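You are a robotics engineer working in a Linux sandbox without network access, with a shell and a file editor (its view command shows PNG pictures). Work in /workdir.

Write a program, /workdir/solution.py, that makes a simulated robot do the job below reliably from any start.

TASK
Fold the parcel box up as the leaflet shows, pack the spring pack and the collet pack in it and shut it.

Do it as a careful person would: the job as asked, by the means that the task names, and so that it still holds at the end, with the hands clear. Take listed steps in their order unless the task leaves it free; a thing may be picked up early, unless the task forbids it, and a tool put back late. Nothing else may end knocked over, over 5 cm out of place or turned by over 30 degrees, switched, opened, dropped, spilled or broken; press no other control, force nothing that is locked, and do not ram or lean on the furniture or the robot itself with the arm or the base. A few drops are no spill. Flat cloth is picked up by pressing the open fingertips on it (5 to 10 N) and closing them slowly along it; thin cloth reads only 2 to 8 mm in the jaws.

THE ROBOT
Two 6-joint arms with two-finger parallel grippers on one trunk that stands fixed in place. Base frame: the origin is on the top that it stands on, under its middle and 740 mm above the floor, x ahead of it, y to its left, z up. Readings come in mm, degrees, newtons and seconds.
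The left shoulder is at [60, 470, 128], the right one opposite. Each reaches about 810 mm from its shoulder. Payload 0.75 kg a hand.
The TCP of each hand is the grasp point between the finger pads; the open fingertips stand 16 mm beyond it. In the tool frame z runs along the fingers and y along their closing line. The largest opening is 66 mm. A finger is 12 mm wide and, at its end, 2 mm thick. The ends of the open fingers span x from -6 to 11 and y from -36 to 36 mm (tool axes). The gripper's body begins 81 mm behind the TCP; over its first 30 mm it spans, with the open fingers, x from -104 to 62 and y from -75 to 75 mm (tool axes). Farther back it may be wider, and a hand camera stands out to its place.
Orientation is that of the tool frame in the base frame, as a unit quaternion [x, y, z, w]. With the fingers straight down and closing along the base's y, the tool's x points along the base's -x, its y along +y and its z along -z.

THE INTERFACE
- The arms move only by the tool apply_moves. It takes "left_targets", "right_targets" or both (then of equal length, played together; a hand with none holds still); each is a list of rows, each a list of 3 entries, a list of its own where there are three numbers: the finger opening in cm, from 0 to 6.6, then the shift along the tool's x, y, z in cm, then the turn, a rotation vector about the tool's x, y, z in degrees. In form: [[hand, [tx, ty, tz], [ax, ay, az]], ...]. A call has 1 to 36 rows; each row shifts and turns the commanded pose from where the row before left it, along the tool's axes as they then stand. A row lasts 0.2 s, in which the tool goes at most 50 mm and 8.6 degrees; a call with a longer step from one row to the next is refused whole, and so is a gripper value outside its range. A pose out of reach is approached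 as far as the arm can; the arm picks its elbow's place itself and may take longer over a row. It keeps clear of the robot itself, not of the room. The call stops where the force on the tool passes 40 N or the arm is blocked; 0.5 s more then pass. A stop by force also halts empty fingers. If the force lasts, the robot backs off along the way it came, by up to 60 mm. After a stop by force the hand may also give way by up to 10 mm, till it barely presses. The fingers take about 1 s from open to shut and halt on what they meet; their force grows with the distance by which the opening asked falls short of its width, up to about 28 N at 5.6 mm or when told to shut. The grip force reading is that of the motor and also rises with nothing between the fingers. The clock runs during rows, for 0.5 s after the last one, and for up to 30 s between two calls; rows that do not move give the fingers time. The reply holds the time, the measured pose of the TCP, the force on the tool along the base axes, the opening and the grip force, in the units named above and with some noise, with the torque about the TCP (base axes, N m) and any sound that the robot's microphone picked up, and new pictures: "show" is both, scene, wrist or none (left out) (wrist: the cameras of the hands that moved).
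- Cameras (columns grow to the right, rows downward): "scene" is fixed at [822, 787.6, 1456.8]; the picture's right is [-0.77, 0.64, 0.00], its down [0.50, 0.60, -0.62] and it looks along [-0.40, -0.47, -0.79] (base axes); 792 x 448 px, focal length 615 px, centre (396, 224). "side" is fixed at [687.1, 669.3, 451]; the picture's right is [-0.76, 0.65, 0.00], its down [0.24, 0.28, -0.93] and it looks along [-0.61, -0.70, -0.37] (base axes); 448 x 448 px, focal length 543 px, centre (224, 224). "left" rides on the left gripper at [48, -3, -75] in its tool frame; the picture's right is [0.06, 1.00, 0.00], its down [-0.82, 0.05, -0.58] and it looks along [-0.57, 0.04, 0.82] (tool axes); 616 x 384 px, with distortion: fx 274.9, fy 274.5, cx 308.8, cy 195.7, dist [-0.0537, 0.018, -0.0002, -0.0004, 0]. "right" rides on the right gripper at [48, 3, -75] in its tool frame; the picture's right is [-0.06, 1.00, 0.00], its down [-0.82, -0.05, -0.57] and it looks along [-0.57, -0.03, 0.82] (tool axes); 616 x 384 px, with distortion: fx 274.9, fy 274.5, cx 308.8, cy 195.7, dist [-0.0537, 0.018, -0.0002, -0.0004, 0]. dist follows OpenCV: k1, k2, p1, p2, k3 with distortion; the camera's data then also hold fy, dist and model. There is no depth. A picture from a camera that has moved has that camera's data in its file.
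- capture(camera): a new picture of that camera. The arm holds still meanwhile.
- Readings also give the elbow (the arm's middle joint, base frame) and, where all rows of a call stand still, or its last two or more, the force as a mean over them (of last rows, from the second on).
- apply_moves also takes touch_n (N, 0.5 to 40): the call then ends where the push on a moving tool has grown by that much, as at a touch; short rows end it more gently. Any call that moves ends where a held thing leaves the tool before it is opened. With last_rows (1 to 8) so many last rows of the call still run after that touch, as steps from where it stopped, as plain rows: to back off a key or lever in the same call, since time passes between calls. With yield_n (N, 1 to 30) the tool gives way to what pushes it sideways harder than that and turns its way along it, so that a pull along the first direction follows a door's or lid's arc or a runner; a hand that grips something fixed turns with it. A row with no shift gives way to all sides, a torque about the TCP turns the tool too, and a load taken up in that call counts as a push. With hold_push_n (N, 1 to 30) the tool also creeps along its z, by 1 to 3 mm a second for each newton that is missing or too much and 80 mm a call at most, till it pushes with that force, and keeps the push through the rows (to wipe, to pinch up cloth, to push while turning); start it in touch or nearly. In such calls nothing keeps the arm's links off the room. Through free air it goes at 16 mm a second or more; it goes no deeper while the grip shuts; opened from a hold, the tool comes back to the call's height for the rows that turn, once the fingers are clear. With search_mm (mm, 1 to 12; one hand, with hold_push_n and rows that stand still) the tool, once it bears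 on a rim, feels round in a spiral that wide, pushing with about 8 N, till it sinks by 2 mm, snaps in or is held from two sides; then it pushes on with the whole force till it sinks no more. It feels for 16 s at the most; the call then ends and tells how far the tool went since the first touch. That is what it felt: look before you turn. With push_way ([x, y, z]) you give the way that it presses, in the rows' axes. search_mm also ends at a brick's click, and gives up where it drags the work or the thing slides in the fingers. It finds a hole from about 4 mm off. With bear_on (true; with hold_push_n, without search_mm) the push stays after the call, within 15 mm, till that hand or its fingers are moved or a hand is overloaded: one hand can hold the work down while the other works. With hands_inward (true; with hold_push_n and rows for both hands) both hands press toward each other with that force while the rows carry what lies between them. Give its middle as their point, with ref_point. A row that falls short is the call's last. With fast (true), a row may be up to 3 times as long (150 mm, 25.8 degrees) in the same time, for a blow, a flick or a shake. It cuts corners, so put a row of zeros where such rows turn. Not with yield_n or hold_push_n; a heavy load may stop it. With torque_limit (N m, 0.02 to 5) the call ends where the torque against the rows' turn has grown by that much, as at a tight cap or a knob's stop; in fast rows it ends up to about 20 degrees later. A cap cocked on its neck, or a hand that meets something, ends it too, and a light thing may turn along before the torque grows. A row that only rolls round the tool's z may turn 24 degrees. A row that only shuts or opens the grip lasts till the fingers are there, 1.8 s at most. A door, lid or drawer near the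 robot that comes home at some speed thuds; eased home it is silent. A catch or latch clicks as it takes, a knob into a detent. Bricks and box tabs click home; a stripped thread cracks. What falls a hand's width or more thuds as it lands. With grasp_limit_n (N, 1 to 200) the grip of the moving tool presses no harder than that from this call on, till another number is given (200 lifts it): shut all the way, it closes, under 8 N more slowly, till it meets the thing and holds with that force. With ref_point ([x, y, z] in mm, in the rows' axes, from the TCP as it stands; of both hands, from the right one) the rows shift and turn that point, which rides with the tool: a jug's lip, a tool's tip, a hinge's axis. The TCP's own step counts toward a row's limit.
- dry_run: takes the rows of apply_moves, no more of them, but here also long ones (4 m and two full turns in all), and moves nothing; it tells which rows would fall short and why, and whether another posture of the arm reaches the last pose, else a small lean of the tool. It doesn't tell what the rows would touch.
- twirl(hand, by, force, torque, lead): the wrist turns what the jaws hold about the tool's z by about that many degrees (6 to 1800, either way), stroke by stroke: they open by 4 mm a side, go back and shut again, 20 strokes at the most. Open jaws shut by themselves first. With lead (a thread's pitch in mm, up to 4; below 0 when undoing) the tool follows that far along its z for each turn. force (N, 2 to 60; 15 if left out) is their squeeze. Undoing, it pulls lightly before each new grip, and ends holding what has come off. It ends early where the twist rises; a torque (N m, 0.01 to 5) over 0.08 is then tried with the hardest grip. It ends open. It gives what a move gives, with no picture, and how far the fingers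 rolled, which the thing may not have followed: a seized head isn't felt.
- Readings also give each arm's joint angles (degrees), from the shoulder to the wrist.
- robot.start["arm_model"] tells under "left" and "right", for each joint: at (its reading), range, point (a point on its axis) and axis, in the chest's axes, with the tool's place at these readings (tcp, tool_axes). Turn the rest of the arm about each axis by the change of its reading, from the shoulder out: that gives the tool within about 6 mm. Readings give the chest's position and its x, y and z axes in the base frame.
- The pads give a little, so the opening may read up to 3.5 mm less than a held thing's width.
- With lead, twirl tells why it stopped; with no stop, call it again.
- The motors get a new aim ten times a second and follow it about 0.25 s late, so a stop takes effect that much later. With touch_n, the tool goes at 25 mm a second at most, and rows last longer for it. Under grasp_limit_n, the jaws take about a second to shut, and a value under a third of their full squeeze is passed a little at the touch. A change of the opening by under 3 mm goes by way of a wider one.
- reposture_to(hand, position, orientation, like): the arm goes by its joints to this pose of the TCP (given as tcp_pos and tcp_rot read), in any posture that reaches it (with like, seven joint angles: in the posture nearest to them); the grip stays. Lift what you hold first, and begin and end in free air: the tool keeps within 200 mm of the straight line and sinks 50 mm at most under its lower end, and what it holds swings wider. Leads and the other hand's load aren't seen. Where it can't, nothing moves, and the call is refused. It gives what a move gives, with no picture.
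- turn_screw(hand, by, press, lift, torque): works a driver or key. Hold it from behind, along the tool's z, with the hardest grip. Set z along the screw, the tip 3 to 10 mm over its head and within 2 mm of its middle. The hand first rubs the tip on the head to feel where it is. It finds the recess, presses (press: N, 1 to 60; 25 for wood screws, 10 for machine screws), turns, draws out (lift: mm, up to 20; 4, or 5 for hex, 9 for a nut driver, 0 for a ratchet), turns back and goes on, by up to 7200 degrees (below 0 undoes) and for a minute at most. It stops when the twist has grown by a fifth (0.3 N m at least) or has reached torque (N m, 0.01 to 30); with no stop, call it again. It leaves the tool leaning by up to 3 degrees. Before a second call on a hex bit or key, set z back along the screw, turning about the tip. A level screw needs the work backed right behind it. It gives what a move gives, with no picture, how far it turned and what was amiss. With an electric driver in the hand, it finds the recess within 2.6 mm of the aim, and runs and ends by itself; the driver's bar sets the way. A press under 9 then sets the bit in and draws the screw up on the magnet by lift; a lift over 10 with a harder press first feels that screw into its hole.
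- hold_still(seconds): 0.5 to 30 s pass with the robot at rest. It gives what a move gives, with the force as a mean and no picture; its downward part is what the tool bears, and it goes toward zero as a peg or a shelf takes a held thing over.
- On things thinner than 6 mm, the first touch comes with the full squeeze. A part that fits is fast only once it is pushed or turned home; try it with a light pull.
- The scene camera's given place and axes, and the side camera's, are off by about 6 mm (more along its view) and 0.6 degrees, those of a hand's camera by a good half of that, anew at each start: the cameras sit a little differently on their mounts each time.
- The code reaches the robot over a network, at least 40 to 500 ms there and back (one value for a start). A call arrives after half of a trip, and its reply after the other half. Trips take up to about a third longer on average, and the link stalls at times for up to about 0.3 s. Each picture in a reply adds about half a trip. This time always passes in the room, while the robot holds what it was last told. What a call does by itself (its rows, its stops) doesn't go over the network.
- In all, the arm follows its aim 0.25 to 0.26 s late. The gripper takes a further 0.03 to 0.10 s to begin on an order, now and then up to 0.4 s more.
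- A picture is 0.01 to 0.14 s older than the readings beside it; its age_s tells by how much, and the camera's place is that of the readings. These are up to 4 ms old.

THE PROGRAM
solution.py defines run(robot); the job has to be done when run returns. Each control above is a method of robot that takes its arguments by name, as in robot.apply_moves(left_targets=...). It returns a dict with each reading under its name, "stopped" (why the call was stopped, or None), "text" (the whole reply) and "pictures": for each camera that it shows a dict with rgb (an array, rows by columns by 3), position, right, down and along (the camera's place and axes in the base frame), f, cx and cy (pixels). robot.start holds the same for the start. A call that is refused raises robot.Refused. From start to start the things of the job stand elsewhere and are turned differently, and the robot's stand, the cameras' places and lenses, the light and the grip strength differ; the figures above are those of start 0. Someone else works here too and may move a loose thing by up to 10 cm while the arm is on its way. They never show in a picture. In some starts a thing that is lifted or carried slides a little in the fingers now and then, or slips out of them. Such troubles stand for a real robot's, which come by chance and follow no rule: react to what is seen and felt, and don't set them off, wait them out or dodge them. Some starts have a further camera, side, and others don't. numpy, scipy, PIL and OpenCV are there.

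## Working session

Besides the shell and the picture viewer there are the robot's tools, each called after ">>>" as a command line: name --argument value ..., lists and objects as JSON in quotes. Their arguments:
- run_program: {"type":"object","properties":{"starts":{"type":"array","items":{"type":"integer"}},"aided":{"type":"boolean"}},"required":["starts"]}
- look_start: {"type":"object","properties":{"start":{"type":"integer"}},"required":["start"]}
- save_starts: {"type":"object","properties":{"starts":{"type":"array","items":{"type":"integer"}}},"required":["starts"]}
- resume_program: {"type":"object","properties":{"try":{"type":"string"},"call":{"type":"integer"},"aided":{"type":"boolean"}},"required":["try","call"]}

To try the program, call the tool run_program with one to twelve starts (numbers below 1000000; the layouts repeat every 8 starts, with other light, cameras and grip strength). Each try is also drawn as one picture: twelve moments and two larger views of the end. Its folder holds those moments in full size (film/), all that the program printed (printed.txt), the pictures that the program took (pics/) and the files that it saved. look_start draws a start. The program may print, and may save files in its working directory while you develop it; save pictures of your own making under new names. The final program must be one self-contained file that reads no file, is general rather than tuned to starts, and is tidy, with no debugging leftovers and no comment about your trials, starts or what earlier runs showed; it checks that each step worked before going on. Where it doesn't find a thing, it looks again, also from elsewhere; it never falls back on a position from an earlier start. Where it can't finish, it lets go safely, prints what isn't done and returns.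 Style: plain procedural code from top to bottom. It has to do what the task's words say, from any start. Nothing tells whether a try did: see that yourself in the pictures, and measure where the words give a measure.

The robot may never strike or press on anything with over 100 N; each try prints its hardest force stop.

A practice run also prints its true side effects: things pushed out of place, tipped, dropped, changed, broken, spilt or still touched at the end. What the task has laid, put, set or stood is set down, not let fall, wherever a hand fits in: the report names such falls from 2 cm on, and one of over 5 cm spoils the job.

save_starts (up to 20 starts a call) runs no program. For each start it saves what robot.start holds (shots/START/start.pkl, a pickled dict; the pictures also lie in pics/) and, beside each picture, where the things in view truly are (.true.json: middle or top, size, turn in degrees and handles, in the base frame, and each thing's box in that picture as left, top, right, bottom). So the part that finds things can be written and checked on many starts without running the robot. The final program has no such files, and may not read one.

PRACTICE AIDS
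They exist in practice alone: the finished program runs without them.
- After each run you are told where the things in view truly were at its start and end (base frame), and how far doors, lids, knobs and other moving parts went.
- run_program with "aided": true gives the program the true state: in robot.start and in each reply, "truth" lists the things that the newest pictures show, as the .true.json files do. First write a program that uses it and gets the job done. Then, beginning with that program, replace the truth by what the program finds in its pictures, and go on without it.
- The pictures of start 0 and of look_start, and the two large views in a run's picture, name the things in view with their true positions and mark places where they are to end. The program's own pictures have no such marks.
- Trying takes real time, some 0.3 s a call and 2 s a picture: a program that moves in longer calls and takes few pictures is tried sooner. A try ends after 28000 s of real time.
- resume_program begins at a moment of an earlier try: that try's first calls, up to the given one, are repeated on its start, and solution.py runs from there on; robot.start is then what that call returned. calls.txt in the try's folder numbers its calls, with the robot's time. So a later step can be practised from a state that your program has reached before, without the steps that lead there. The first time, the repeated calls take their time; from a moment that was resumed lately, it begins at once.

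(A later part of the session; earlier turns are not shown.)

View /workdir/m.png

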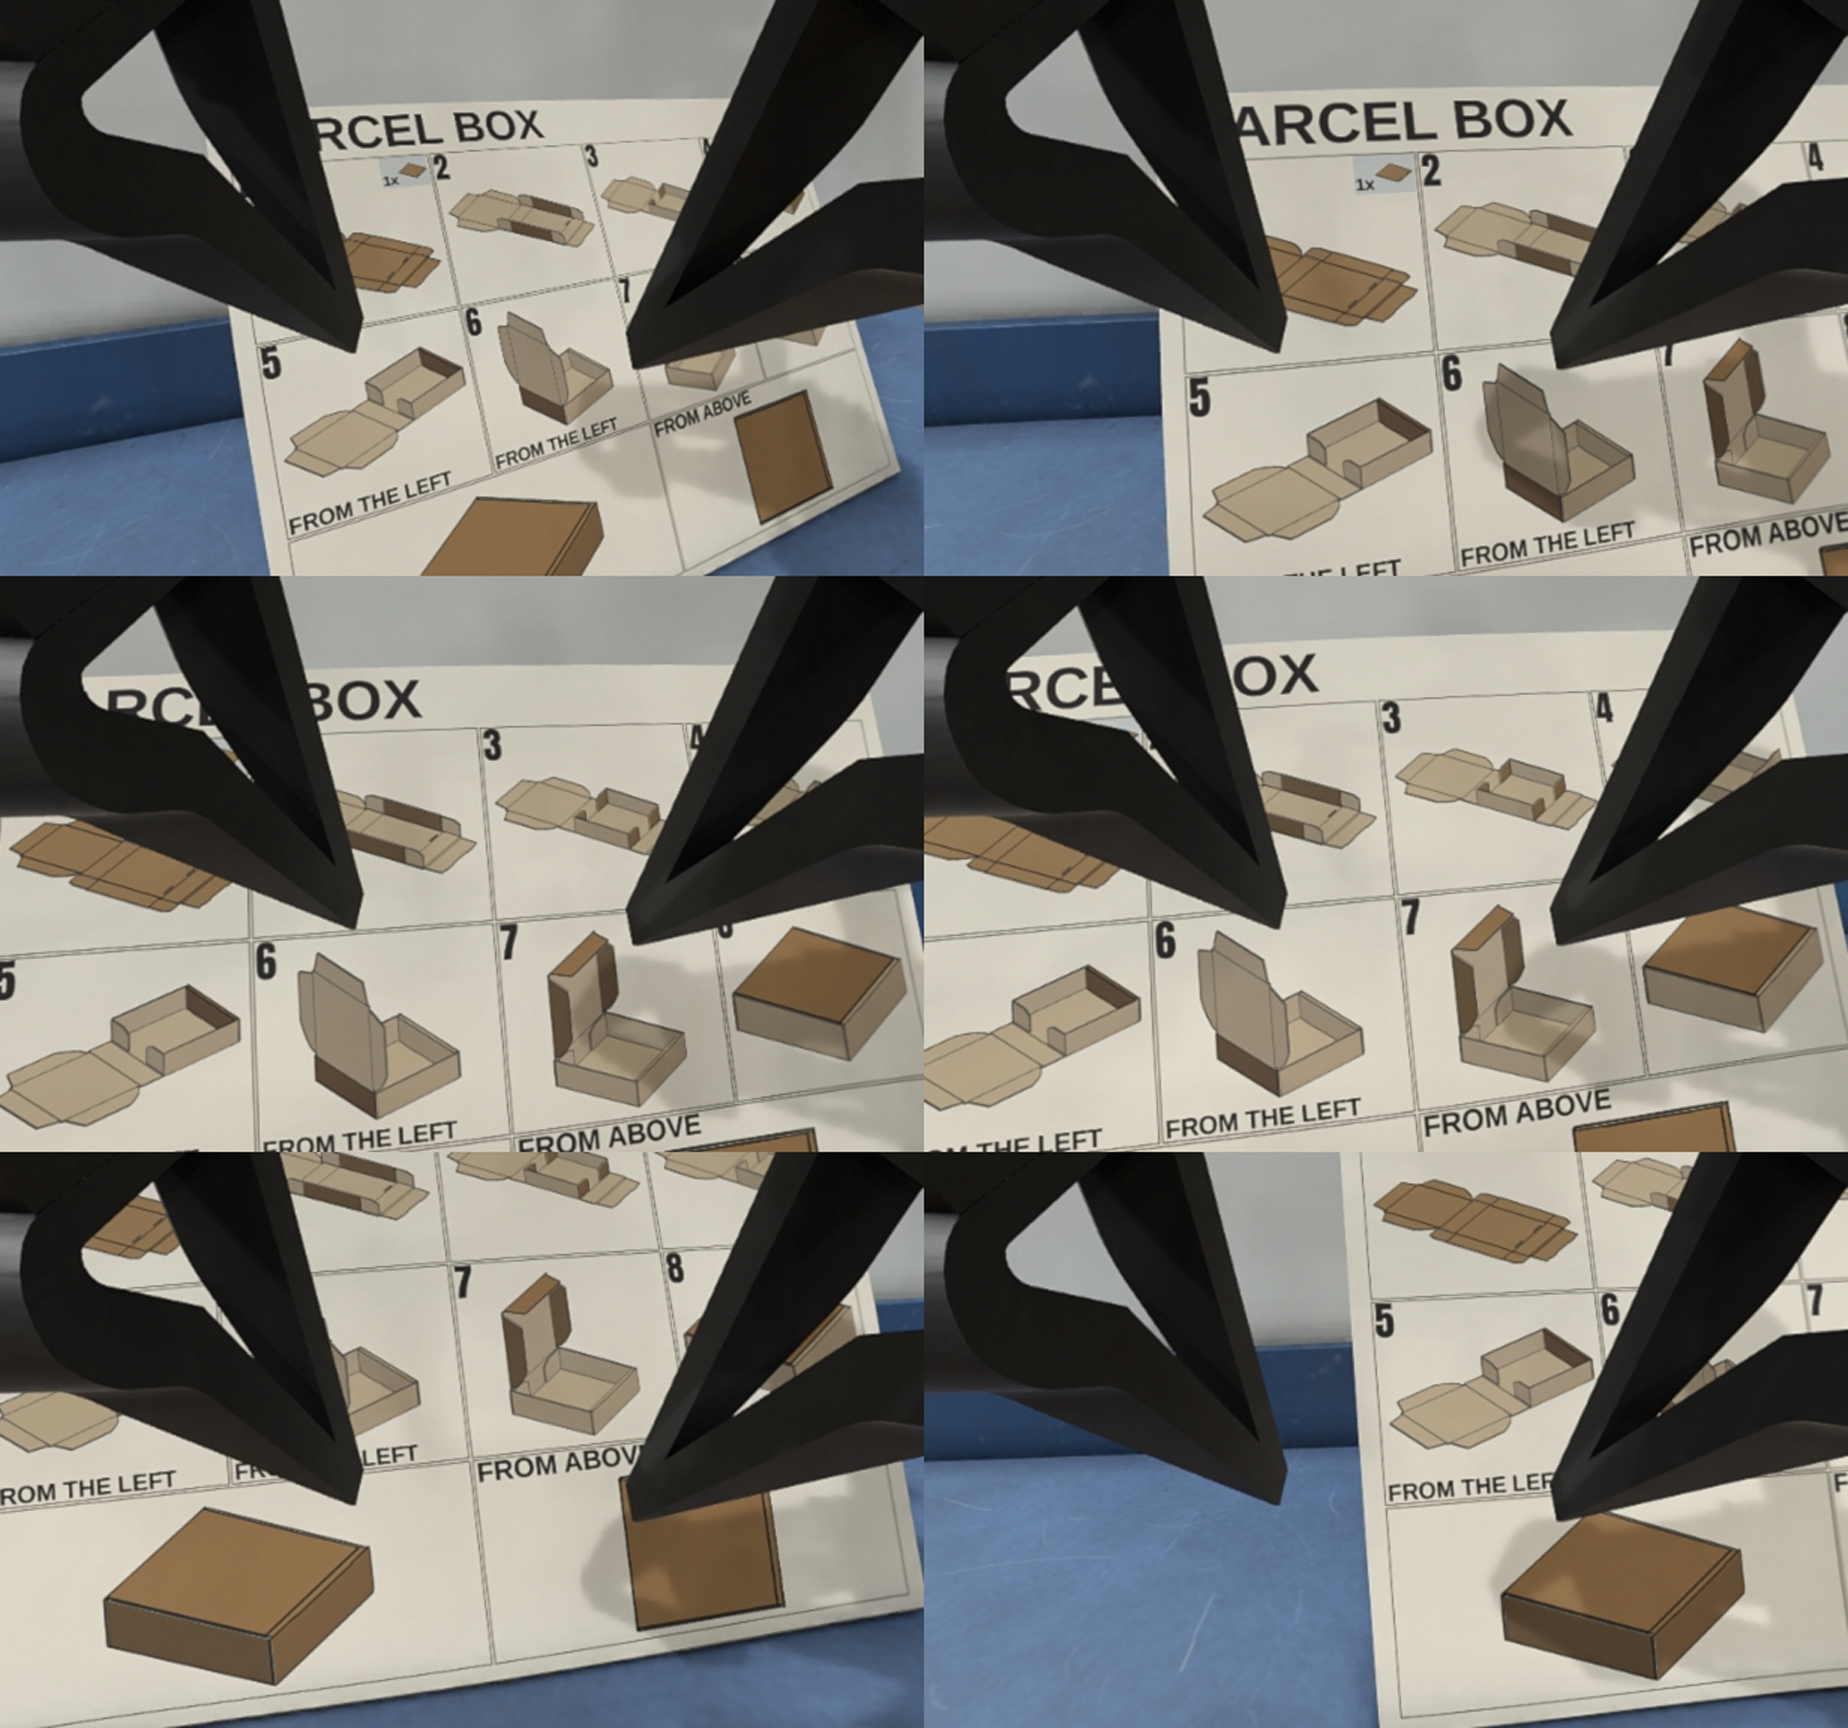

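View /workdir/m2.png

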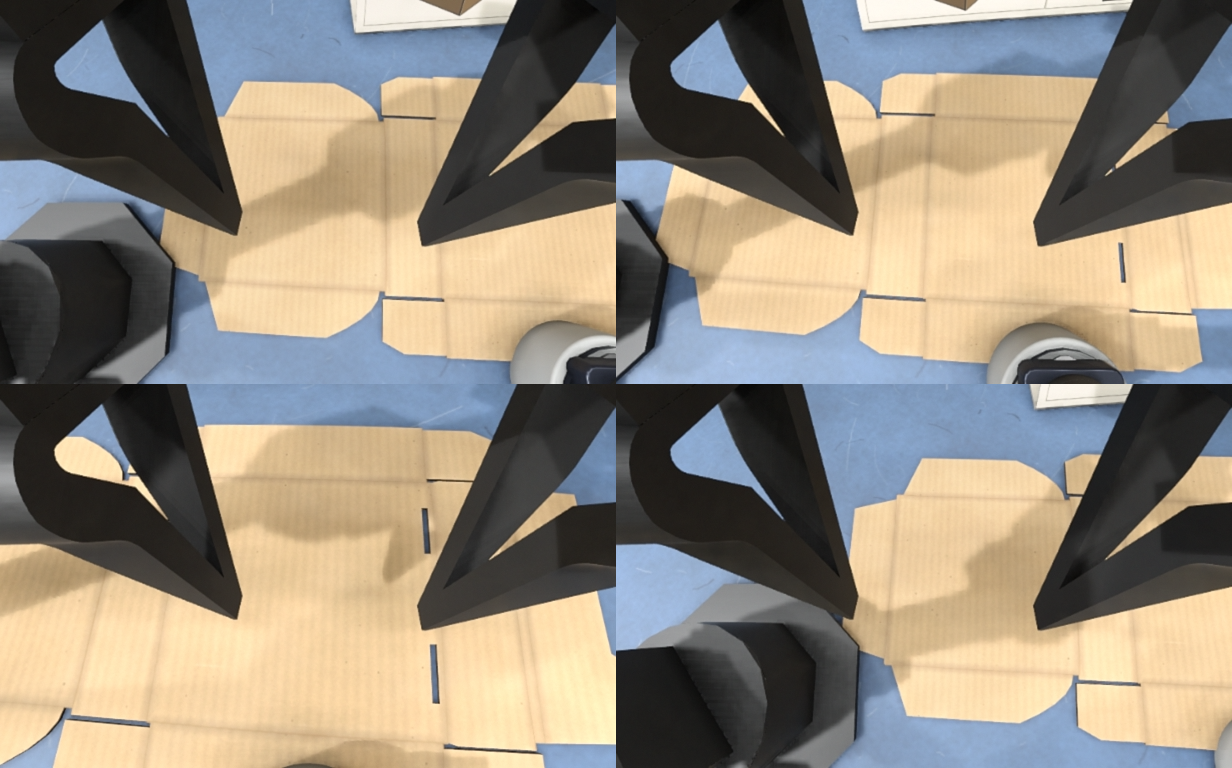

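```bash
cd /workdir; cat > dev/truthfit.py <<'E'
import json,glob,numpy as np
def rot2(a): return np.array([[np.cos(a),-np.sin(a)],[np.sin(a),np.cos(a)]])
rows={}
lay={}
for i in range(16):
    for f in glob.glob(f'shots/{i}/pics/*.true.json'):
        for t in json.load(open(f))['things']:
            if t['name'].startswith('parcel box'): lay.setdefault(i%8,{})[t['name'][11:]]=t
# alternate between poses and shape
P={i:np.array([*l['']['centre'][:2],np.radians(l['']['yaw'])]) for i,l in lay.items()}
from scipy.optimize import least_squares
def pts(l):
    for n,t in l.items():
        for k in ('centre','pivot','top'):
            if k in t: yield (n,k),np.array(t[k][:2])
        if 'handles' in t: yield (n,'h'),np.array(t['handles'][0][:2])
for it in range(30):
    S={}
    for i,l in lay.items():
        for k,p in pts(l): S.setdefault(k,[]).append(rot2(-P[i][2])@(p-P[i][:2]))
    S={k:np.mean(v,0) for k,v in S.items()}
    a=np.arctan2(S[('lid flap','centre')][0]-S[('inner wall','centre')][0],S[('lid flap','centre')][1]-S[('inner wall','centre')][1])
    o=S[('','centre')].copy()
    S={k:rot2(a)@(v-o) for k,v in S.items()}
    for i,l in lay.items():
        P[i]=least_squares(lambda x:np.concatenate([rot2(x[2])@S[k]+x[:2]-p for k,p in pts(l)]),P[i]).x
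for k in sorted(S): print(k,S[k].round(1))
for i in P: print(i,P[i][:2].round(1),np.degrees(P[i][2]).round(2))
E
python3 dev/truthfit.py
```

```text
('', 'centre') [0. 0.]
('back wall', 'centre') [  0.4 123.1]
('back wall', 'pivot') [-0.  96.4]
('front wall', 'centre') [ 1.000e-01 -1.235e+02]
('front wall', 'pivot') [  0.1 -96.9]
('inner wall', 'centre') [ 1.000e-01 -1.826e+02]
('inner wall', 'h') [ 2.000e-01 -2.008e+02]
('inner wall', 'pivot') [   0.3 -156.5]
('inside', 'top') [0.3 1.8]
('left back ear', 'centre') [-117.9  122.4]
('left back ear', 'h') [-107.5  145. ]
('left back ear', 'pivot') [-118.8   93.1]
('left front ear', 'centre') [-117.9 -122.8]
('left front ear', 'h') [-107.3 -145.5]
('left front ear', 'pivot') [-118.5  -93.3]
('left lid wing', 'centre') [-107.9  244.7]
('left lid wing', 'h') [-124.1  257. ]
('left lid wing', 'pivot') [-87.  241.3]
('left side', 'centre') [-118.1    0.2]
('left side', 'pivot') [-91.2  -0.2]
('lid', 'centre') [-1.000e-01  2.412e+02]
('lid', 'pivot') [-1.000e-01  1.494e+02]
('lid flap', 'centre') [1.000e-01 3.546e+02]
('lid flap', 'h') [ -0.  369.7]
('lid flap', 'pivot') [  0.  332.6]
('right back ear', 'centre') [118.  122.6]
('right back ear', 'h') [113.8 145.3]
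('right back ear', 'pivot') [118.7  93.1]
('right front ear', 'centre') [ 118.3 -122.5]
('right front ear', 'h') [ 113.9 -145.4]
('right front ear', 'pivot') [118.6 -93. ]
('right lid wing', 'centre') [107.7 244.6]
('right lid wing', 'h') [123.9 257. ]
('right lid wing', 'pivot') [ 87.1 241.5]
('right side', 'centre') [118.5  -0.3]
('right side', 'pivot') [91.3  0.3]
('wall top', 'centre') [   0.2 -153.1]
('wall top', 'pivot') [   0.2 -149.5]
0 [165.8  -2.1] 174.28
1 [254.9  -3.2] -166.56
2 [190.2  -6.1] 176.66
3 [210.7  -2.1] 172.78
4 [203.1 -35.6] -163.81
5 [211.7  13.8] -169.0
6 [201.3  37. ] -166.27
7 [157.6   6.7] -2.58
```

```bash
cd /workdir; cat > dev/util.py <<'E'
import json,glob,pickle,numpy as np,cv2
from scipy.spatial.transform import Rotation as Rot
LAY={0:(165.8,-2.1,174.28),1:(254.9,-3.2,-166.56),2:(190.2,-6.1,176.66),3:(210.7,-2.1,172.78),4:(203.1,-35.6,-163.81),5:(211.7,13.8,-169.0),6:(201.3,37,-166.27),7:(157.6,6.7,-2.58)}
def boxT(s):
    x,y,a=LAY[s%8]; T=np.eye(4); T[:3,:3]=Rot.from_euler('z',a,degrees=True).as_matrix(); T[:2,3]=x,y; return T
def loadpic(f):
    d=json.load(open(f[:-4]+'.json')); d={k:(np.array(v) if isinstance(v,list) else v) for k,v in d.items()}
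    d['rgb']=cv2.imread(f)[:,:,::-1].copy(); return d
def camT(d):
    T=np.eye(4); R=np.column_stack([d['right'],d['down'],d['along']]); u,_,v=np.linalg.svd(R); T[:3,:3]=u@v; T[:3,3]=d['position']; return T
def proj(d,T,P):
    q=(np.asarray(P,float)-T[:3,3])@T[:3,:3]; x=q[...,0]/q[...,2]; y=q[...,1]/q[...,2]
    if 'dist' in d:
        k1,k2,p1,p2,k3=d['dist']; r=x*x+y*y; s=1+r*(k1+r*(k2+r*k3))
        x,y=x*s+2*p1*x*y+p2*(r+2*x*x),y*s+p1*(r+2*y*y)+2*p2*x*y
    return np.stack([d['cx']+d['f']*x,d['cy']+d.get('fy',d['f'])*y],-1)
def rectify(d,T,x0,x1,y0,y1,s=2,z=3):
    X,Y=np.meshgrid(np.arange(x0,x1,1/s),np.arange(y1,y0,-1/s))
    uv=proj(d,T,np.stack([X,Y,X*0+z],-1)).astype(np.float32)
    return cv2.remap(d['rgb'][:,:,::-1].copy(),uv[...,0],uv[...,1],cv2.INTER_CUBIC)
E
python3 - <<'E'
import sys; sys.path.insert(0,'dev')
from util import *
B=boxT(7)
ims=[]
for n in ('013','014','015','017'):
    d=loadpic(f'runs/003_start7/pics/{n}_left.png'); T=np.linalg.inv(B)@camT(d)
    im=rectify(d,T,-170,170,-230,400,1.3)
    for x in (-145,-91.2,91.2,145): cv2.line(im,(int((x+170)*1.3),0),(int((x+170)*1.3),2000),(0,0,255),1)
    for y in (-209,-150,-96.6,96.6,149.5,332.6,376.6): cv2.line(im,(0,int((400-y)*1.3)),(2000,int((400-y)*1.3)),(0,0,255),1)
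    ims.append(im)
cv2.imwrite('m.png',np.hstack(ims))
E
```

```text
(no output)
```

View /workdir/m.png

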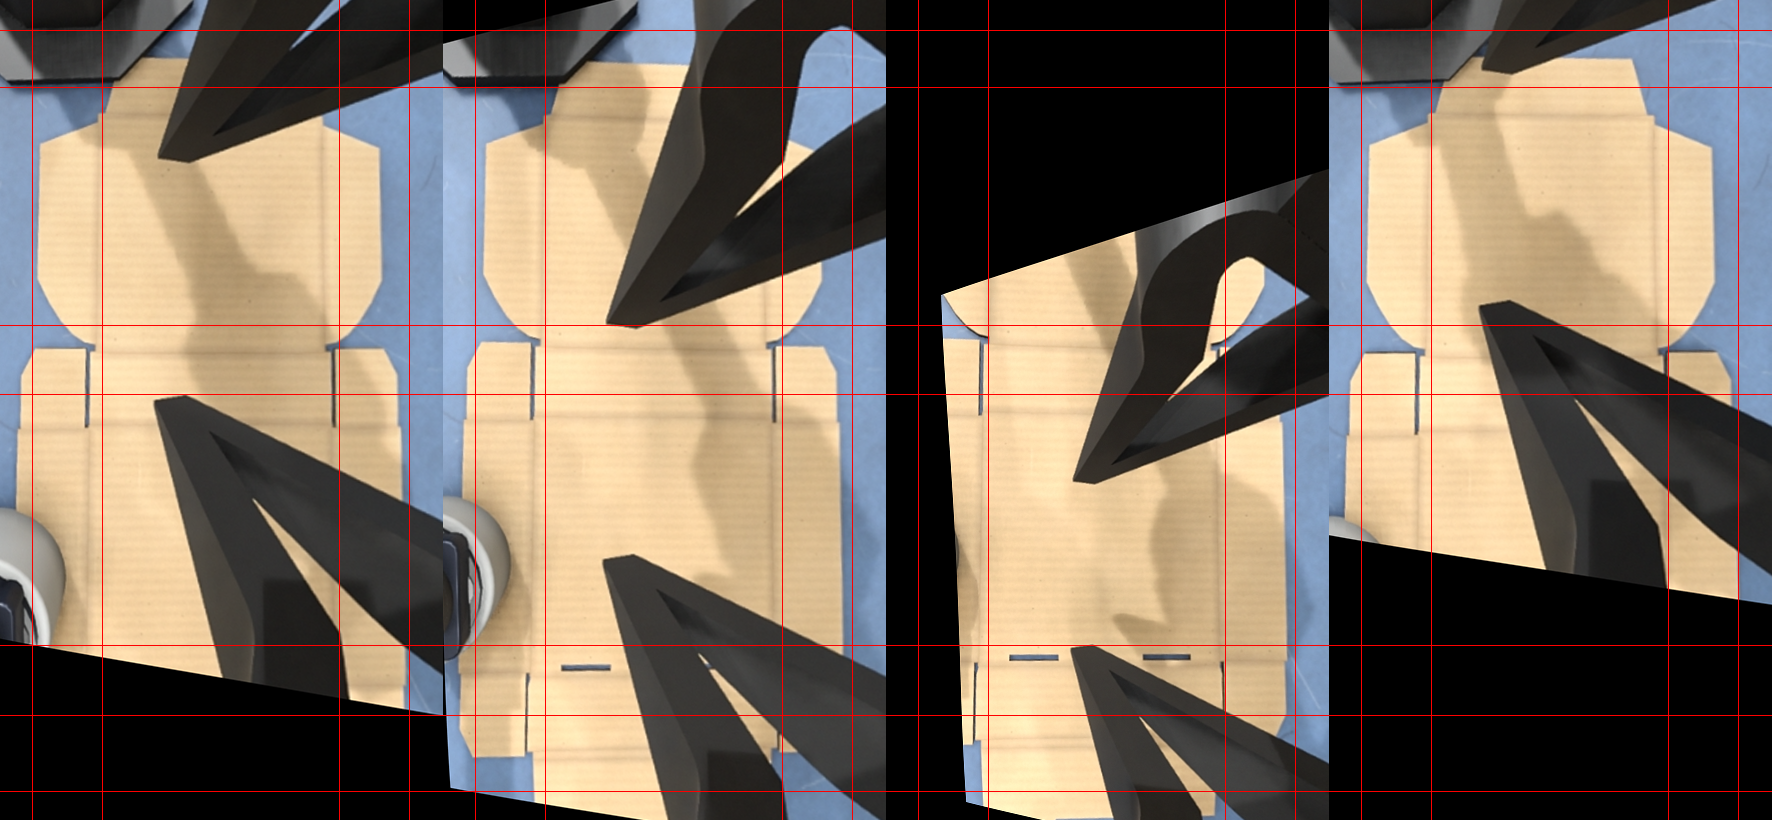

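```bash
cd /workdir; cat > dev/core0.py <<'E'
import numpy as np, cv2, pickle
from scipy.spatial.transform import Rotation as Rot

HANDS = ('left', 'right')
S = {}

def unit(v):
    v = np.asarray(v, float)
    return v / np.linalg.norm(v)

def rotm(v):
    return cv2.Rodrigues(np.asarray(v, float))[0]

def rotv(R):
    return Rot.from_matrix(R).as_rotvec()

def mat(p, R):
    T = np.eye(4); T[:3, :3] = R; T[:3, 3] = p
    return T

def inv(T):
    return mat(-T[:3, :3].T @ T[:3, 3], T[:3, :3].T)

def frame(z, x):
    z = unit(z); x = np.asarray(x, float); x = unit(x - z * (x @ z))
    return np.column_stack([x, np.cross(z, x), z])

def ortho(R):
    u, _, v = np.linalg.svd(R)
    return u @ v

J6 = [0, 1, 3, 4, 5, 6]

def arm_table(start, h):
    m = start['arm_model'][h]
    o = np.array(start['chest position'], float); o[:2] = np.round(o[:2] / 5) * 5
    return dict(at=np.radians(np.array(m['at'])[J6]), lim=np.radians(np.array(m['range'])[J6]),
                pt=np.array(m['point'])[J6] + o, ax=np.array([unit(m['axis'][i]) for i in J6]),
                T=mat(np.array(m['tcp']) + o, ortho(np.array(m['tool_axes']).T)))

def fk(A, q):
    R = np.eye(3); t = np.zeros(3); pts = []; axs = []
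    for i in range(6):
        p = R @ A['pt'][i] + t; a = R @ A['ax'][i]
        pts.append(p); axs.append(a)
        Q = rotm(a * (q[i] - A['at'][i]))
        R = Q @ R; t = Q @ (t - p) + p
    return mat(t, R) @ A['T'], np.array(pts), np.array(axs)

def jac(T, pts, axs):
    return np.vstack([np.cross(axs, T[:3, 3] - pts).T, axs.T])

def ik(A, T, q):
    q = np.array(q, float)
    W = np.array([1, 1, 1, 200, 200, 200.])
    for _ in range(60):
        F, pts, axs = fk(A, q)
        e = np.r_[T[:3, 3] - F[:3, 3], rotv(T[:3, :3] @ F[:3, :3].T)] * W
        if np.abs(e).max() < 0.02: break
        J = jac(F, pts, axs) * W[:, None]
        d = np.linalg.solve(J.T @ J + 25 * np.eye(6), J.T @ e)
        q = np.clip(q + d * min(1, 0.4 / np.abs(d).max()), A['lim'][:, 0], A['lim'][:, 1])
    return q, np.abs(e).max()

def read_pose(r, h):
    return mat(r[h + '_tcp_pos'], Rot.from_quat(r[h + '_tcp_rot']).as_matrix())

def read_q(r, h):
    return np.radians(np.array(r[h + '_joint angles'])[J6])

def begin(robot):
    r = robot.start
    S.update(robot=robot, last=r, arm={h: arm_table(r, h) for h in HANDS},
             cmd={h: read_pose(r, h) for h in HANDS}, grip={h: 66.0 for h in HANDS}, log=[])

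def blend(A, B, s):
    return mat(A[:3, 3] + s * (B[:3, 3] - A[:3, 3]), A[:3, :3] @ rotm(s * rotv(A[:3, :3].T @ B[:3, :3])))

def row(A, B, g):
    D = inv(A) @ B
    return [float(g) / 10, [float(v) for v in D[:3, 3] / 10], [float(v) for v in np.degrees(rotv(D[:3, :3]))]]

def go(h, T, g=None, step=35, turn=7, rest=2, tag='', **kw):
    if g is not None: S['grip'][h] = g
    A = S['cmd'][h]; D = inv(A) @ T
    n = int(max(np.linalg.norm(D[:3, 3]) / step, np.degrees(np.linalg.norm(rotv(D[:3, :3]))) / turn)) + 1
    P = [blend(A, T, i / n) for i in range(n + 1)] + [T] * rest
    rows = [row(a, b, S['grip'][h]) for a, b in zip(P, P[1:])]
    for i in range(0, len(rows), 36):
        k = dict(kw)
        if i + 36 < len(rows): k.pop('show', None)
        r = S['robot'].apply_moves(**{h + '_targets': rows[i:i + 36]}, **k)
    S['cmd'][h] = T; S['last'] = r
    S['log'].append(dict(r=r, cmd=dict(S['cmd']), h=h, tag=tag))
    if r['stopped'] or 'reach' in r['text']: print('STOP', tag, r['stopped'], [l for l in r['text'].split('\n') if 'reach' in l])
    return r

def dump():
    pickle.dump(dict(log=S['log'], start=S['robot'].start), open('log.pkl', 'wb'))
E
cat > dev/exp_cal.py <<'E'

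def run(robot):
    begin(robot)
    rng=np.random.default_rng(1)
    c=[t for t in robot.start['truth'] if t['name']=='parcel box'][0]['centre']
    for h,s in (('left',1),('right',-1)):
        o='right' if s>0 else 'left'
        go(o,mat([330,-s*400,280],frame([0,0,-1],[-1,0,0])))
        A=S['arm'][h]; q=read_q(S['last'],h); n=0
        while n<28:
            p=np.array([rng.uniform(130,330),s*rng.uniform(-60,230),rng.uniform(60,240)])
            z=unit([rng.uniform(-.7,.7),s*rng.uniform(-1.0,.3),-1]); a=np.radians(rng.uniform(-150,60))*s
            T=mat(p,frame(z,[-np.cos(a),-np.sin(a),0]))
            cam=T@[48,0,-75,1]; d=T[:3,:3]@[-.57,0,.82]
            if d[2]>-0.55: continue
            hit=cam[:3]-d*cam[2]/d[2]
            if abs(hit[0]-c[0])>110 or abs(hit[1]-c[1])>200: continue
            ok=True; qq=q
            for u in np.linspace(0,1,12)[1:]:
                B=blend(S['cmd'][h],T,u)
                qq,e=ik(A,B,qq)
                body=np.array([B@[x,y,-z_,1] for x in(-104,62) for y in(-75,75) for z_ in(81,130)])
                if e>0.5 or qq[2]<np.radians(20) or np.min(np.minimum(qq-A['lim'][:,0],A['lim'][:,1]-qq))<0.1 or body[:,2].min()<30 or body[:,0].min()<45: ok=False;break
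            if not ok: continue
            q=qq; n+=1
            r=go(h,T,show='wrist',rest=3)
            E=inv(T)@read_pose(r,h)
            if n<12: print(h,(read_pose(r,h)[:3,3]-p).round(1),np.degrees(read_q(r,h)-q).round(1),r[h+'_wrist_force'])
    dump()
E
cat dev/core0.py dev/exp_cal.py > solution.py
```

```text
(no output)
```

>>> run_program --starts '[2]' --aided true

```text
start 2: the program ran to its end; ended at 211 s after 58 calls; force stops 0; side effects: none; picture: runs/004_start2/film.png
truly, at the start (base frame, mm): parcel box middle [190.0, -6.0, 2.0], turned 177.0 degrees; spring pack middle [42.0, 240.0, 9.0], turned -176.0 degrees; parcel box inside top [190.0, -8.0, 3.0], turned 177.0 degrees; collet pack middle [198.0, 307.0, 9.0], turned -153.0 degrees; parcel box left lid wing middle [284.0, -257.0, 2.0], turned to 0.0 degrees (shut 90.0, open 0.0); parcel box lid flap middle [170.0, -360.0, 2.0], turned to 0.0 degrees (shut 90.0, open 0.0); parcel box inner wall middle [201.0, 176.0, 2.0], turned to -0.0 degrees (shut 90.0, open 0.0); parcel box lid middle [176.0, -247.0, 2.0], turned to 0.0 degrees (shut 90.0, open 0.0); parcel box wall top middle [199.0, 147.0, 2.0], turned to -0.0 degrees (shut 90.0, open 0.0); parcel box left front ear middle [315.0, 110.0, 2.0], turned to -0.0 degrees (shut 90.0, open 0.0); parcel box front wall middle [197.0, 117.0, 2.0], turned to -0.0 degrees (shut 90.0, open 0.0); parcel box left back ear middle [301.0, -135.0, 2.0], turned to 0.0 degrees (shut 90.0, open 0.0); parcel box right front ear middle [79.0, 123.0, 2.0], turned to -0.0 degrees (shut 90.0, open 0.0); parcel box right lid wing middle [68.0, -244.0, 2.0], turned to 0.0 degrees (shut 90.0, open 0.0)
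truly, at the end (base frame, mm): parcel box middle [190.0, -6.0, 2.0], turned 177.0 degrees; spring pack middle [42.0, 240.0, 9.0], turned -176.0 degrees; parcel box inside top [190.0, -8.0, 3.0], turned 177.0 degrees; collet pack middle [198.0, 307.0, 9.0], turned -153.0 degrees; parcel box back wall middle [183.0, -129.0, 2.0], turned to -0.0 degrees (shut 90.0, open 0.0); parcel box lid middle [176.0, -247.0, 2.0], turned to 0.0 degrees (shut 90.0, open 0.0); parcel box left lid wing middle [284.0, -257.0, 2.0], turned to 0.0 degrees (shut 90.0, open 0.0); parcel box left back ear middle [301.0, -135.0, 2.0], turned to 0.0 degrees (shut 90.0, open 0.0); parcel box right lid wing middle [68.0, -244.0, 2.0], turned to 0.0 degrees (shut 90.0, open 0.0); parcel box right back ear middle [65.0, -121.0, 2.0], turned to 0.0 degrees (shut 90.0, open 0.0); parcel box lid flap middle [170.0, -360.0, 2.0], turned to 0.0 degrees (shut 90.0, open 0.0); parcel box left side middle [308.0, -13.0, 2.0], turned to 0.0 degrees (shut 90.0, open 0.0); parcel box right side middle [72.0, 1.0, 2.0], turned to 0.0 degrees (shut 90.0, open 0.0); parcel box front wall middle [197.0, 117.0, 2.0], turned to -0.0 degrees (shut 90.0, open 0.0); parcel box left front ear middle [315.0, 110.0, 2.0], turned to -0.0 degrees (shut 90.0, open 0.0); parcel box right front ear middle [79.0, 123.0, 2.0], turned to -0.0 degrees (shut 90.0, open 0.0)
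truly, parts that move: parcel box left lid wing turns from 90 (shut) to 0 (open) degrees: 0 at the start, 0 to 0 on the way, 0 at the end; parcel box lid flap turns from 90 (shut) to 0 (open) degrees: 0 at the start, 0 to 0 on the way, 0 at the end; parcel box inner wall turns from 90 (shut) to 0 (open) degrees: -0 at the start, -0 to -0 on the way, -0 at the end; parcel box lid turns from 90 (shut) to 0 (open) degrees: 0 at the start, 0 to 0 on the way, 0 at the end; parcel box wall top turns from 90 (shut) to 0 (open) degrees: -0 at the start, -0 to -0 on the way, -0 at the end; parcel box left front ear turns from 90 (shut) to 0 (open) degrees: -0 at the start, -0 to -0 on the way, -0 at the end; parcel box front wall turns from 90 (shut) to 0 (open) degrees: -0 at the start, -0 to -0 on the way, -0 at the end; parcel box left back ear turns from 90 (shut) to 0 (open) degrees: 0 at the start, 0 to 0 on the way, 0 at the end
left [2.  0.4 0.5] [-0.1 -0.2  0.1 -0.4 -0.3  0.6] [-8.8, 10.7, -3.0]
left [  2.8  -2.7 -13.9] [ 0.   2.  -0.4 -0.4 -0.   0. ] [4.2, -9.1, 2.3]
left [ 2.2 -2.8 -9.8] [ 0.1  1.7 -0.5 -0.4 -0.3  0.3] [3.6, -8.1, 0.1]
left [ 1.5 -0.9 -5.3] [ 0.   1.3 -1.3 -0.5  0.7  0.1] [0.5, -7.9, 3.5]
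left [ 2.6 -2.9 -8.5] [ 0.2  1.6 -0.5 -0.4 -0.3  0.3] [6.5, -6.3, 0.6]
left [  1.6   1.4 -13.8] [-0.2  1.8  0.1 -0.3  0.4  0. ] [0.7, -0.5, -3.0]
left [ 1.7 -1.3 -5.8] [ 0.2  1.4 -0.6 -0.6  0.2 -0. ] [6.4, -4.7, 2.8]
left [ 2.2  3.5 -1.4] [-0.2 -0.2  0.3 -0.9  0.2  0.1] [-2.9, 8.2, 0.3]
left [ 0.1 -1.  -4.8] [ 0.3  1.1 -0.3 -0.7  0.5  0.6] [2.9, -7.0, -0.7]
left [ 1.5 -1.5 -8.2] [ 0.2  1.5 -0.6 -0.5  0.3 -0.2] [5.6, -7.1, 1.0]
left [ 3.  -2.9 -3.9] [ 0.   1.2 -0.4 -0.2 -0.3  0.5] [4.5, -5.7, 1.6]
right [-1.1 -3.1 -0.9] [ 0.2 -0.4  0.4 -0.9  0.2  0.4] [-4.8, -5.4, -2.9]
right [ 2.2 -1.   1.4] [ 0.3 -0.2 -0.2 -1.3  0.2  0.4] [1.0, 0.1, 3.9]
right [ 2.1 -3.4 -1.6] [-0.  -0.2  0.6 -0.9 -0.2  0.3] [-1.0, -7.4, -0.5]
right [ 1.6 -0.3 -7.1] [ 0.3  1.6 -0.2 -1.1  0.5  0.9] [1.3, 6.9, -0.5]
right [ 2.7 -2.9 -2.9] [ 0.1  0.2  0.3 -1.4  0.2  0.7] [0.5, -1.9, 2.0]
right [ 0.3 -1.1 -3. ] [ 0.3  0.1  0.2 -0.9  0.   0.4] [-4.1, -8.4, -2.7]
right [1.8 0.6 0.4] [ 0.2  0.2 -0.7 -0.9  0.2  0.2] [0.9, 1.3, 2.0]
right [  2.5   2.1 -12.1] [ 0.3  1.8 -0.5 -0.9 -0.3  0.6] [6.0, 7.0, -0.4]
right [ 2.4 -0.6 -8.1] [ 0.   1.8 -0.4 -0.9  0.3  1. ] [3.6, 6.9, -0.3]
right [ 1.3  0.  -5.5] [ 0.4  1.4 -0.6 -0.9  0.1 -0.1] [4.9, 4.8, 0.2]
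right [4.2 0.1 0.5] [-0.1 -0.1 -0.6 -1.1 -0.4  0.3] [0.7, -1.5, 3.2]
```

```bash
cd /workdir; ls runs/004_start2; python3 - <<'E'
import pickle,numpy as np,cv2
L=pickle.load(open('runs/004_start2/log.pkl','rb'))
log=[l for l in L['log'] if l['r'].get('pictures')]
print(len(log)); print(log[3]['r']['text']); print(log[3]['r'].keys())
ims=[cv2.resize(l['r']['pictures'][l['h']]['rgb'][:,:,::-1],None,fx=.5,fy=.5,interpolation=cv2.INTER_AREA) for l in log]
m=np.vstack([np.hstack(ims[i:i+5]) for i in range(0,55,11)])
cv2.imwrite('m.png',m)
E
```

```text
calls.txt
film
film.png
log.pkl
pics
printed.txt
solution.py
56
t: 15.8
left_tcp_pos: [186.3, -58.8, 170.9]
left_tcp_rot: [0.696, 0.7, 0.14, 0.074]
left_wrist_force: [0.5, -7.9, 3.5]
left_mean force: [0.56, -4.41, 2.49]
left_moment: [0.23, 0.11, 0.09]
left_grip_width: 65.9
left_finger_force: 0.1
left_joint angles: [83.1, 47.4, 0.0, 28.5, -18.8, 106.8, -11.7]
left_elbow: [93.0, 208.1, 286.3]
right_tcp_pos: [331.2, -399.0, 276.2]
right_tcp_rot: [0.001, 1.0, -0.003, -0.005]
right_wrist_force: [2.2, 0.1, -0.5]
right_mean force: [2.58, 0.36, -0.44]
right_moment: [0.06, -0.07, 0.04]
right_grip_width: 66.1
right_finger_force: 0.2
right_joint angles: [14.8, -13.9, 0.0, 95.8, -0.1, 98.8, 14.8]
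right_elbow: [47.8, -472.5, 433.0]
left joints allow a turn about the tool's z of: [160.0, -180.0]
chest position: [-0.0, 0.1, 128.2]
chest axes: [[1.0, 0.0, 0.0], [0.0, 1.0, 0.0], [0.0, 0.0, 1.0]]
dict_keys(['stopped', 'text', 't', 'left_tcp_pos', 'left_tcp_rot', 'left_wrist_force', 'left_mean force', 'left_moment', 'left_grip_width', 'left_finger_force', 'left_joint angles', 'left_elbow', 'right_tcp_pos', 'right_tcp_rot', 'right_wrist_force', 'right_mean force', 'right_moment', 'right_grip_width', 'right_finger_force', 'right_joint angles', 'right_elbow', "left joints allow a turn about the tool's z of", 'chest position', 'chest axes', 'truth', 'pictures'])
```

View /workdir/m.png

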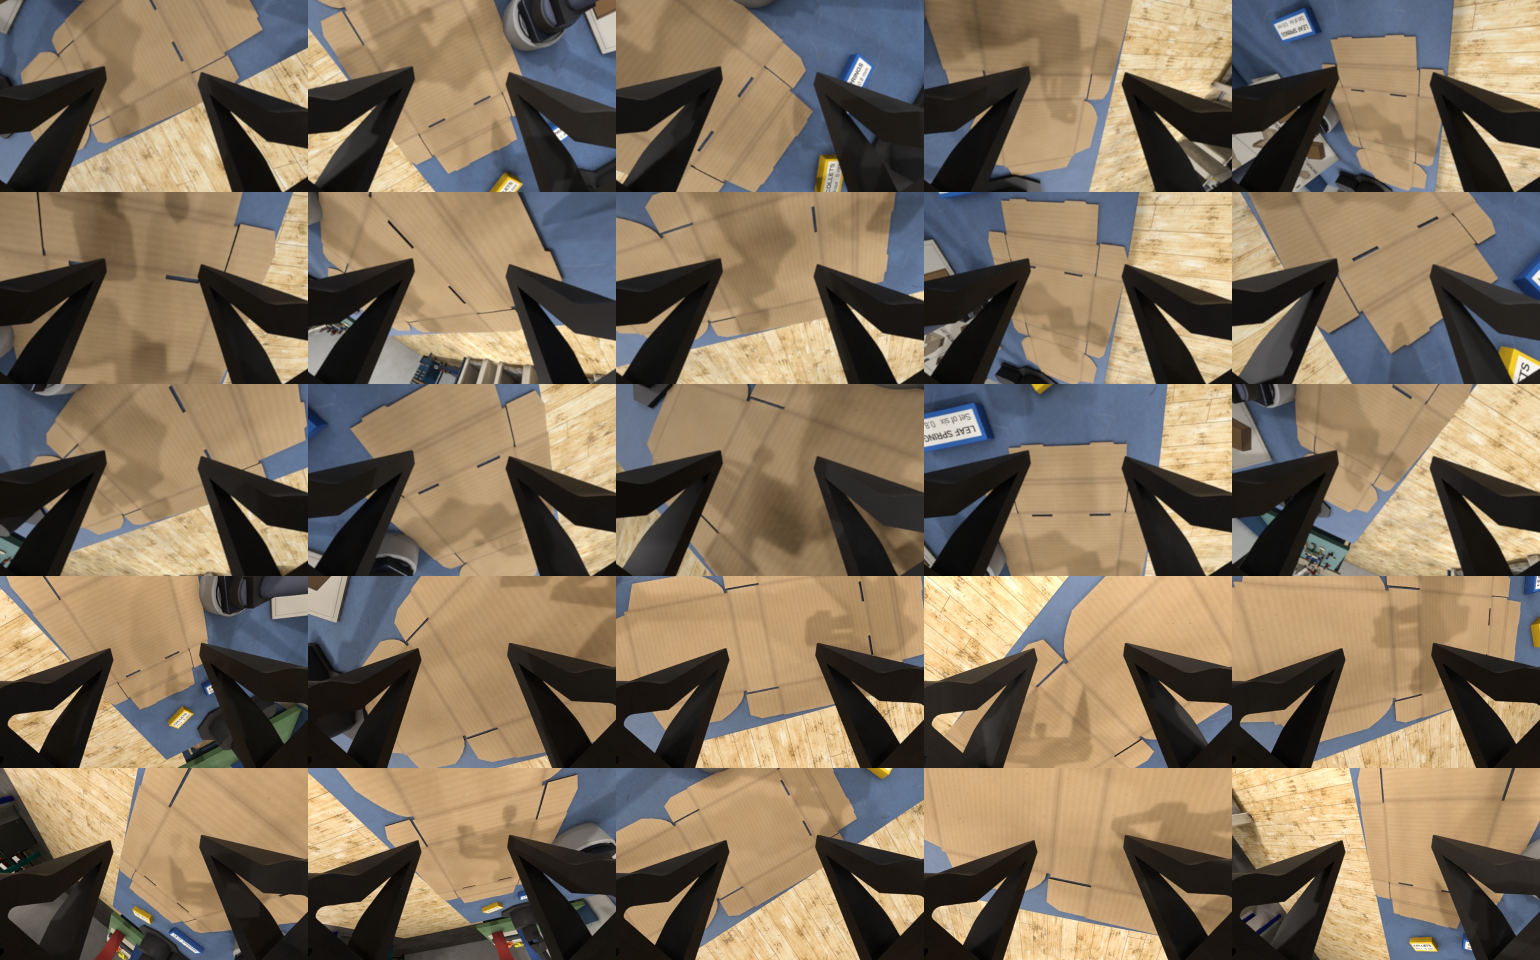

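```bash
cd /workdir; cat > dev/fit0.py <<'E'
import sys; sys.path.insert(0,'dev')
from util import *
from core0 import *
from scipy.ndimage import map_coordinates, gaussian_filter
half=[(0,-208.5),(32,-208.5),(32,-211.5),(68,-211.5),(68,-208.5),(88,-208.5),(88,-152),(94.5,-152),(132,-152),(142.5,-133),(142.5,-93),(145,-93),(145,93),(142.5,93),(142.5,133),(132,152),(94.5,152),(87,153),(103,161),(118,180),(128.5,205),(128.5,308),(87,325),(87,332.6),(82,332.6),(70,376.6),(0,376.6)]
def samples(half,step=5):
    P=[];N=[]
    for a,b in zip(half,half[1:]):
        a=np.array(a,float);b=np.array(b,float);L=np.linalg.norm(b-a)
        if L<12: continue
        for s in np.linspace(3,L-3,int(L/step)):
            p=a+(b-a)*s/L;n=np.array([(b-a)[1],-(b-a)[0]])/L
            P+=[[p[0],p[1],3],[-p[0],p[1],3]];N+=[[n[0],n[1],0],[-n[0],n[1],0]]
    return np.array(P),np.array(N)
def fit(d,T,P,N,sched=(40,30,20,14,10,6,4,3,3)):
    rgb=d['rgb'].astype(np.float32)
    F=gaussian_filter(rgb[...,0]-.5*rgb[...,2],.7); blue=gaussian_filter((rgb[...,2]-rgb[...,0])/(rgb.sum(2)+30),.7)
    T0=T.copy()
    for w in sched:
        q=(P-T[:3,3])@T[:3,:3]
        ok=(q[:,2]>40)&(np.hypot(q[:,0],q[:,1])<1.6*q[:,2])
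        p=P[ok];n=N[ok]
        uv=proj(d,T,p); t=proj(d,T,p+np.cross(n,[0,0,1]))-uv; t/=np.linalg.norm(t,axis=1)[:,None]
        nn=np.stack([t[:,1],-t[:,0]],1); nn*=np.sign(((proj(d,T,p+n)-uv)*nn).sum(1))[:,None]
        s=np.arange(-w-6,w+6.1,.5)
        xy=uv[:,None]+s[None,:,None]*nn[:,None]
        f=map_coordinates(F,[xy[...,1],xy[...,0]],order=1,cval=np.nan); b=map_coordinates(blue,[xy[...,1],xy[...,0]],order=1,cval=np.nan)
        g=np.nan_to_num((f[:,11:-13]-f[:,13:-11])*(np.maximum(b[:,24:],b[:,18:-6])>0.03)*(b[:,6:-18]<-.08))
        k=np.clip(g.argmax(1),1,g.shape[1]-2); i=np.arange(len(k)); good=g[i,k]>8
        den=g[i,k-1]-2*g[i,k]+g[i,k+1]
        off=s[12:-12][k]+np.clip(.25*(g[i,k-1]-g[i,k+1])/np.where(den<-1e-6,den,-1e6),-.5,.5)
        tg=(uv+off[:,None]*nn)[good]; nn=nn[good]; p=p[good]
        if len(p)<10: return T,0,9,None
        for it in range(4):
            def res(x): return ((proj(d,T@mat(x[:3],rotm(x[3:])),p)-tg)*nn).sum(1)
            r=res(np.zeros(6)); h=np.array([.1]*3+[1e-3]*3)
            J=np.stack([(res(np.eye(6)[j]*h[j])-r)/h[j] for j in range(6)],1)
            W=1/(1+(r/(w/4))**2)/(w/4)**2
            D=inv(T0)@T; x0=np.r_[D[:3,3],rotv(D[:3,:3])]; pr=1/np.array([8,8,8,.06,.06,.06])**2
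            H=J.T@(J*W[:,None])+np.diag(pr)
            x=-np.linalg.solve(H,J.T@(W*r)+pr*x0)
            T=T@mat(x[:3],rotm(x[3:]))
    return T,int((np.abs(r)<1.5).sum()),np.median(np.abs(r)),np.sqrt(np.diag(np.linalg.inv(H)))
if __name__=='__main__':
    L=pickle.load(open('runs/004_start2/log.pkl','rb'))
    log=[l for l in L['log'] if l['r'].get('pictures')]
    B=boxT(2); P,N=samples(half)
    acc=[];out=[]
    for l in log:
        d=l['r']['pictures'][l['h']]; T0=inv(B)@camT(d)
        T,n,m,sd=fit(d,T0,P,N); D=inv(T0)@T
        if n>60 and m<1 and sd[:3].max()<1.2:
            im=rectify(d,T,-160,160,-225,390,2.5).astype(np.float32)
            X,Y=np.meshgrid(np.arange(-160,160,.4),np.arange(390,-225,-.4)); q=(np.stack([X,Y,X*0],-1)-T[:3,3])@T[:3,:3]
            w=(cv2.erode((im.sum(2)>130).astype(np.uint8)|1-cv2.morphologyEx((im.sum(2)<130).astype(np.uint8),cv2.MORPH_OPEN,np.ones((21,21))),np.ones((15,15))))*(q[...,2]>50)*(T[2,3]/np.linalg.norm(q,axis=2)**2*200)**5*(np.hypot(q[...,0],q[...,1])<1.5*q[...,2])
            if not acc: acc=[im*w[...,None],w]
            else: acc[0]+=im*w[...,None];acc[1]+=w
        out.append((l['h'],n,round(m,2),D[:3,3].round(1),np.degrees(rotv(D[:3,:3])).round(1)))
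    for o in out[::3]: print(*o)
    im=(acc[0]/(acc[1][...,None]+1e-12)).clip(0,255).astype(np.uint8)
    cv2.imwrite('blank_avg.png',im)
E
python3 dev/fit0.py
```

```text
left 130 0.42 [-5.4  7.   2.7] [ 1.7  2.9 -1.3]
left 104 0.38 [2.3 0.6 3.5] [ 1.3  1.4 -1.6]
left 137 0.37 [-0.5  1.6  1.2] [ 1.3  1.3 -1.1]
left 76 0.5 [-0.5 -8.1 -1.2] [-2.5  1.5 -0.9]
left 91 0.39 [0.7 0.3 2.2] [ 1.2  1.2 -1.4]
left 72 0.41 [ 1.8 -3.5 -0.6] [-0.8  1.1 -0.5]
left 80 0.3 [-1.8  0.3  5.9] [-0.3  2.2 -0.7]
left 130 0.66 [-7.6  6.3  5.2] [ 1.5  3.3 -1. ]
left 53 0.1 [0.4 3.5 4.7] [ 0.6  1.9 -0.7]
left 91 0.52 [-4.7 -2.9  7.4] [-1.3  2.5 -1. ]
right 99 0.48 [ 0.3  0.9 -4.2] [ 2.  -2.6  2.6]
right 108 0.25 [-1.1 -3.2 -7.1] [-1.6  0.1  3.2]
right 53 0.25 [ 2.9 -1.4  7.2] [-3.  -2.2  2.5]
right 64 0.3 [-10.2  -0.4  -5.9] [0.2 1.8 3.5]
right 52 0.19 [ 9.3  5.7 -5.7] [ 3.1 -3.7  2.8]
right 121 0.34 [ 4.5  2.3 -1.2] [-1.4 -2.1  3.5]
right 91 0.19 [ 2.6  0.1 -3.5] [-0.9 -0.6  3.7]
right 118 0.28 [ 4.7  2.5 -2.3] [-1.1 -1.3  3.6]
right 99 0.36 [ 6.6  2.2 -0.7] [-1.5 -3.2  1.9]
```

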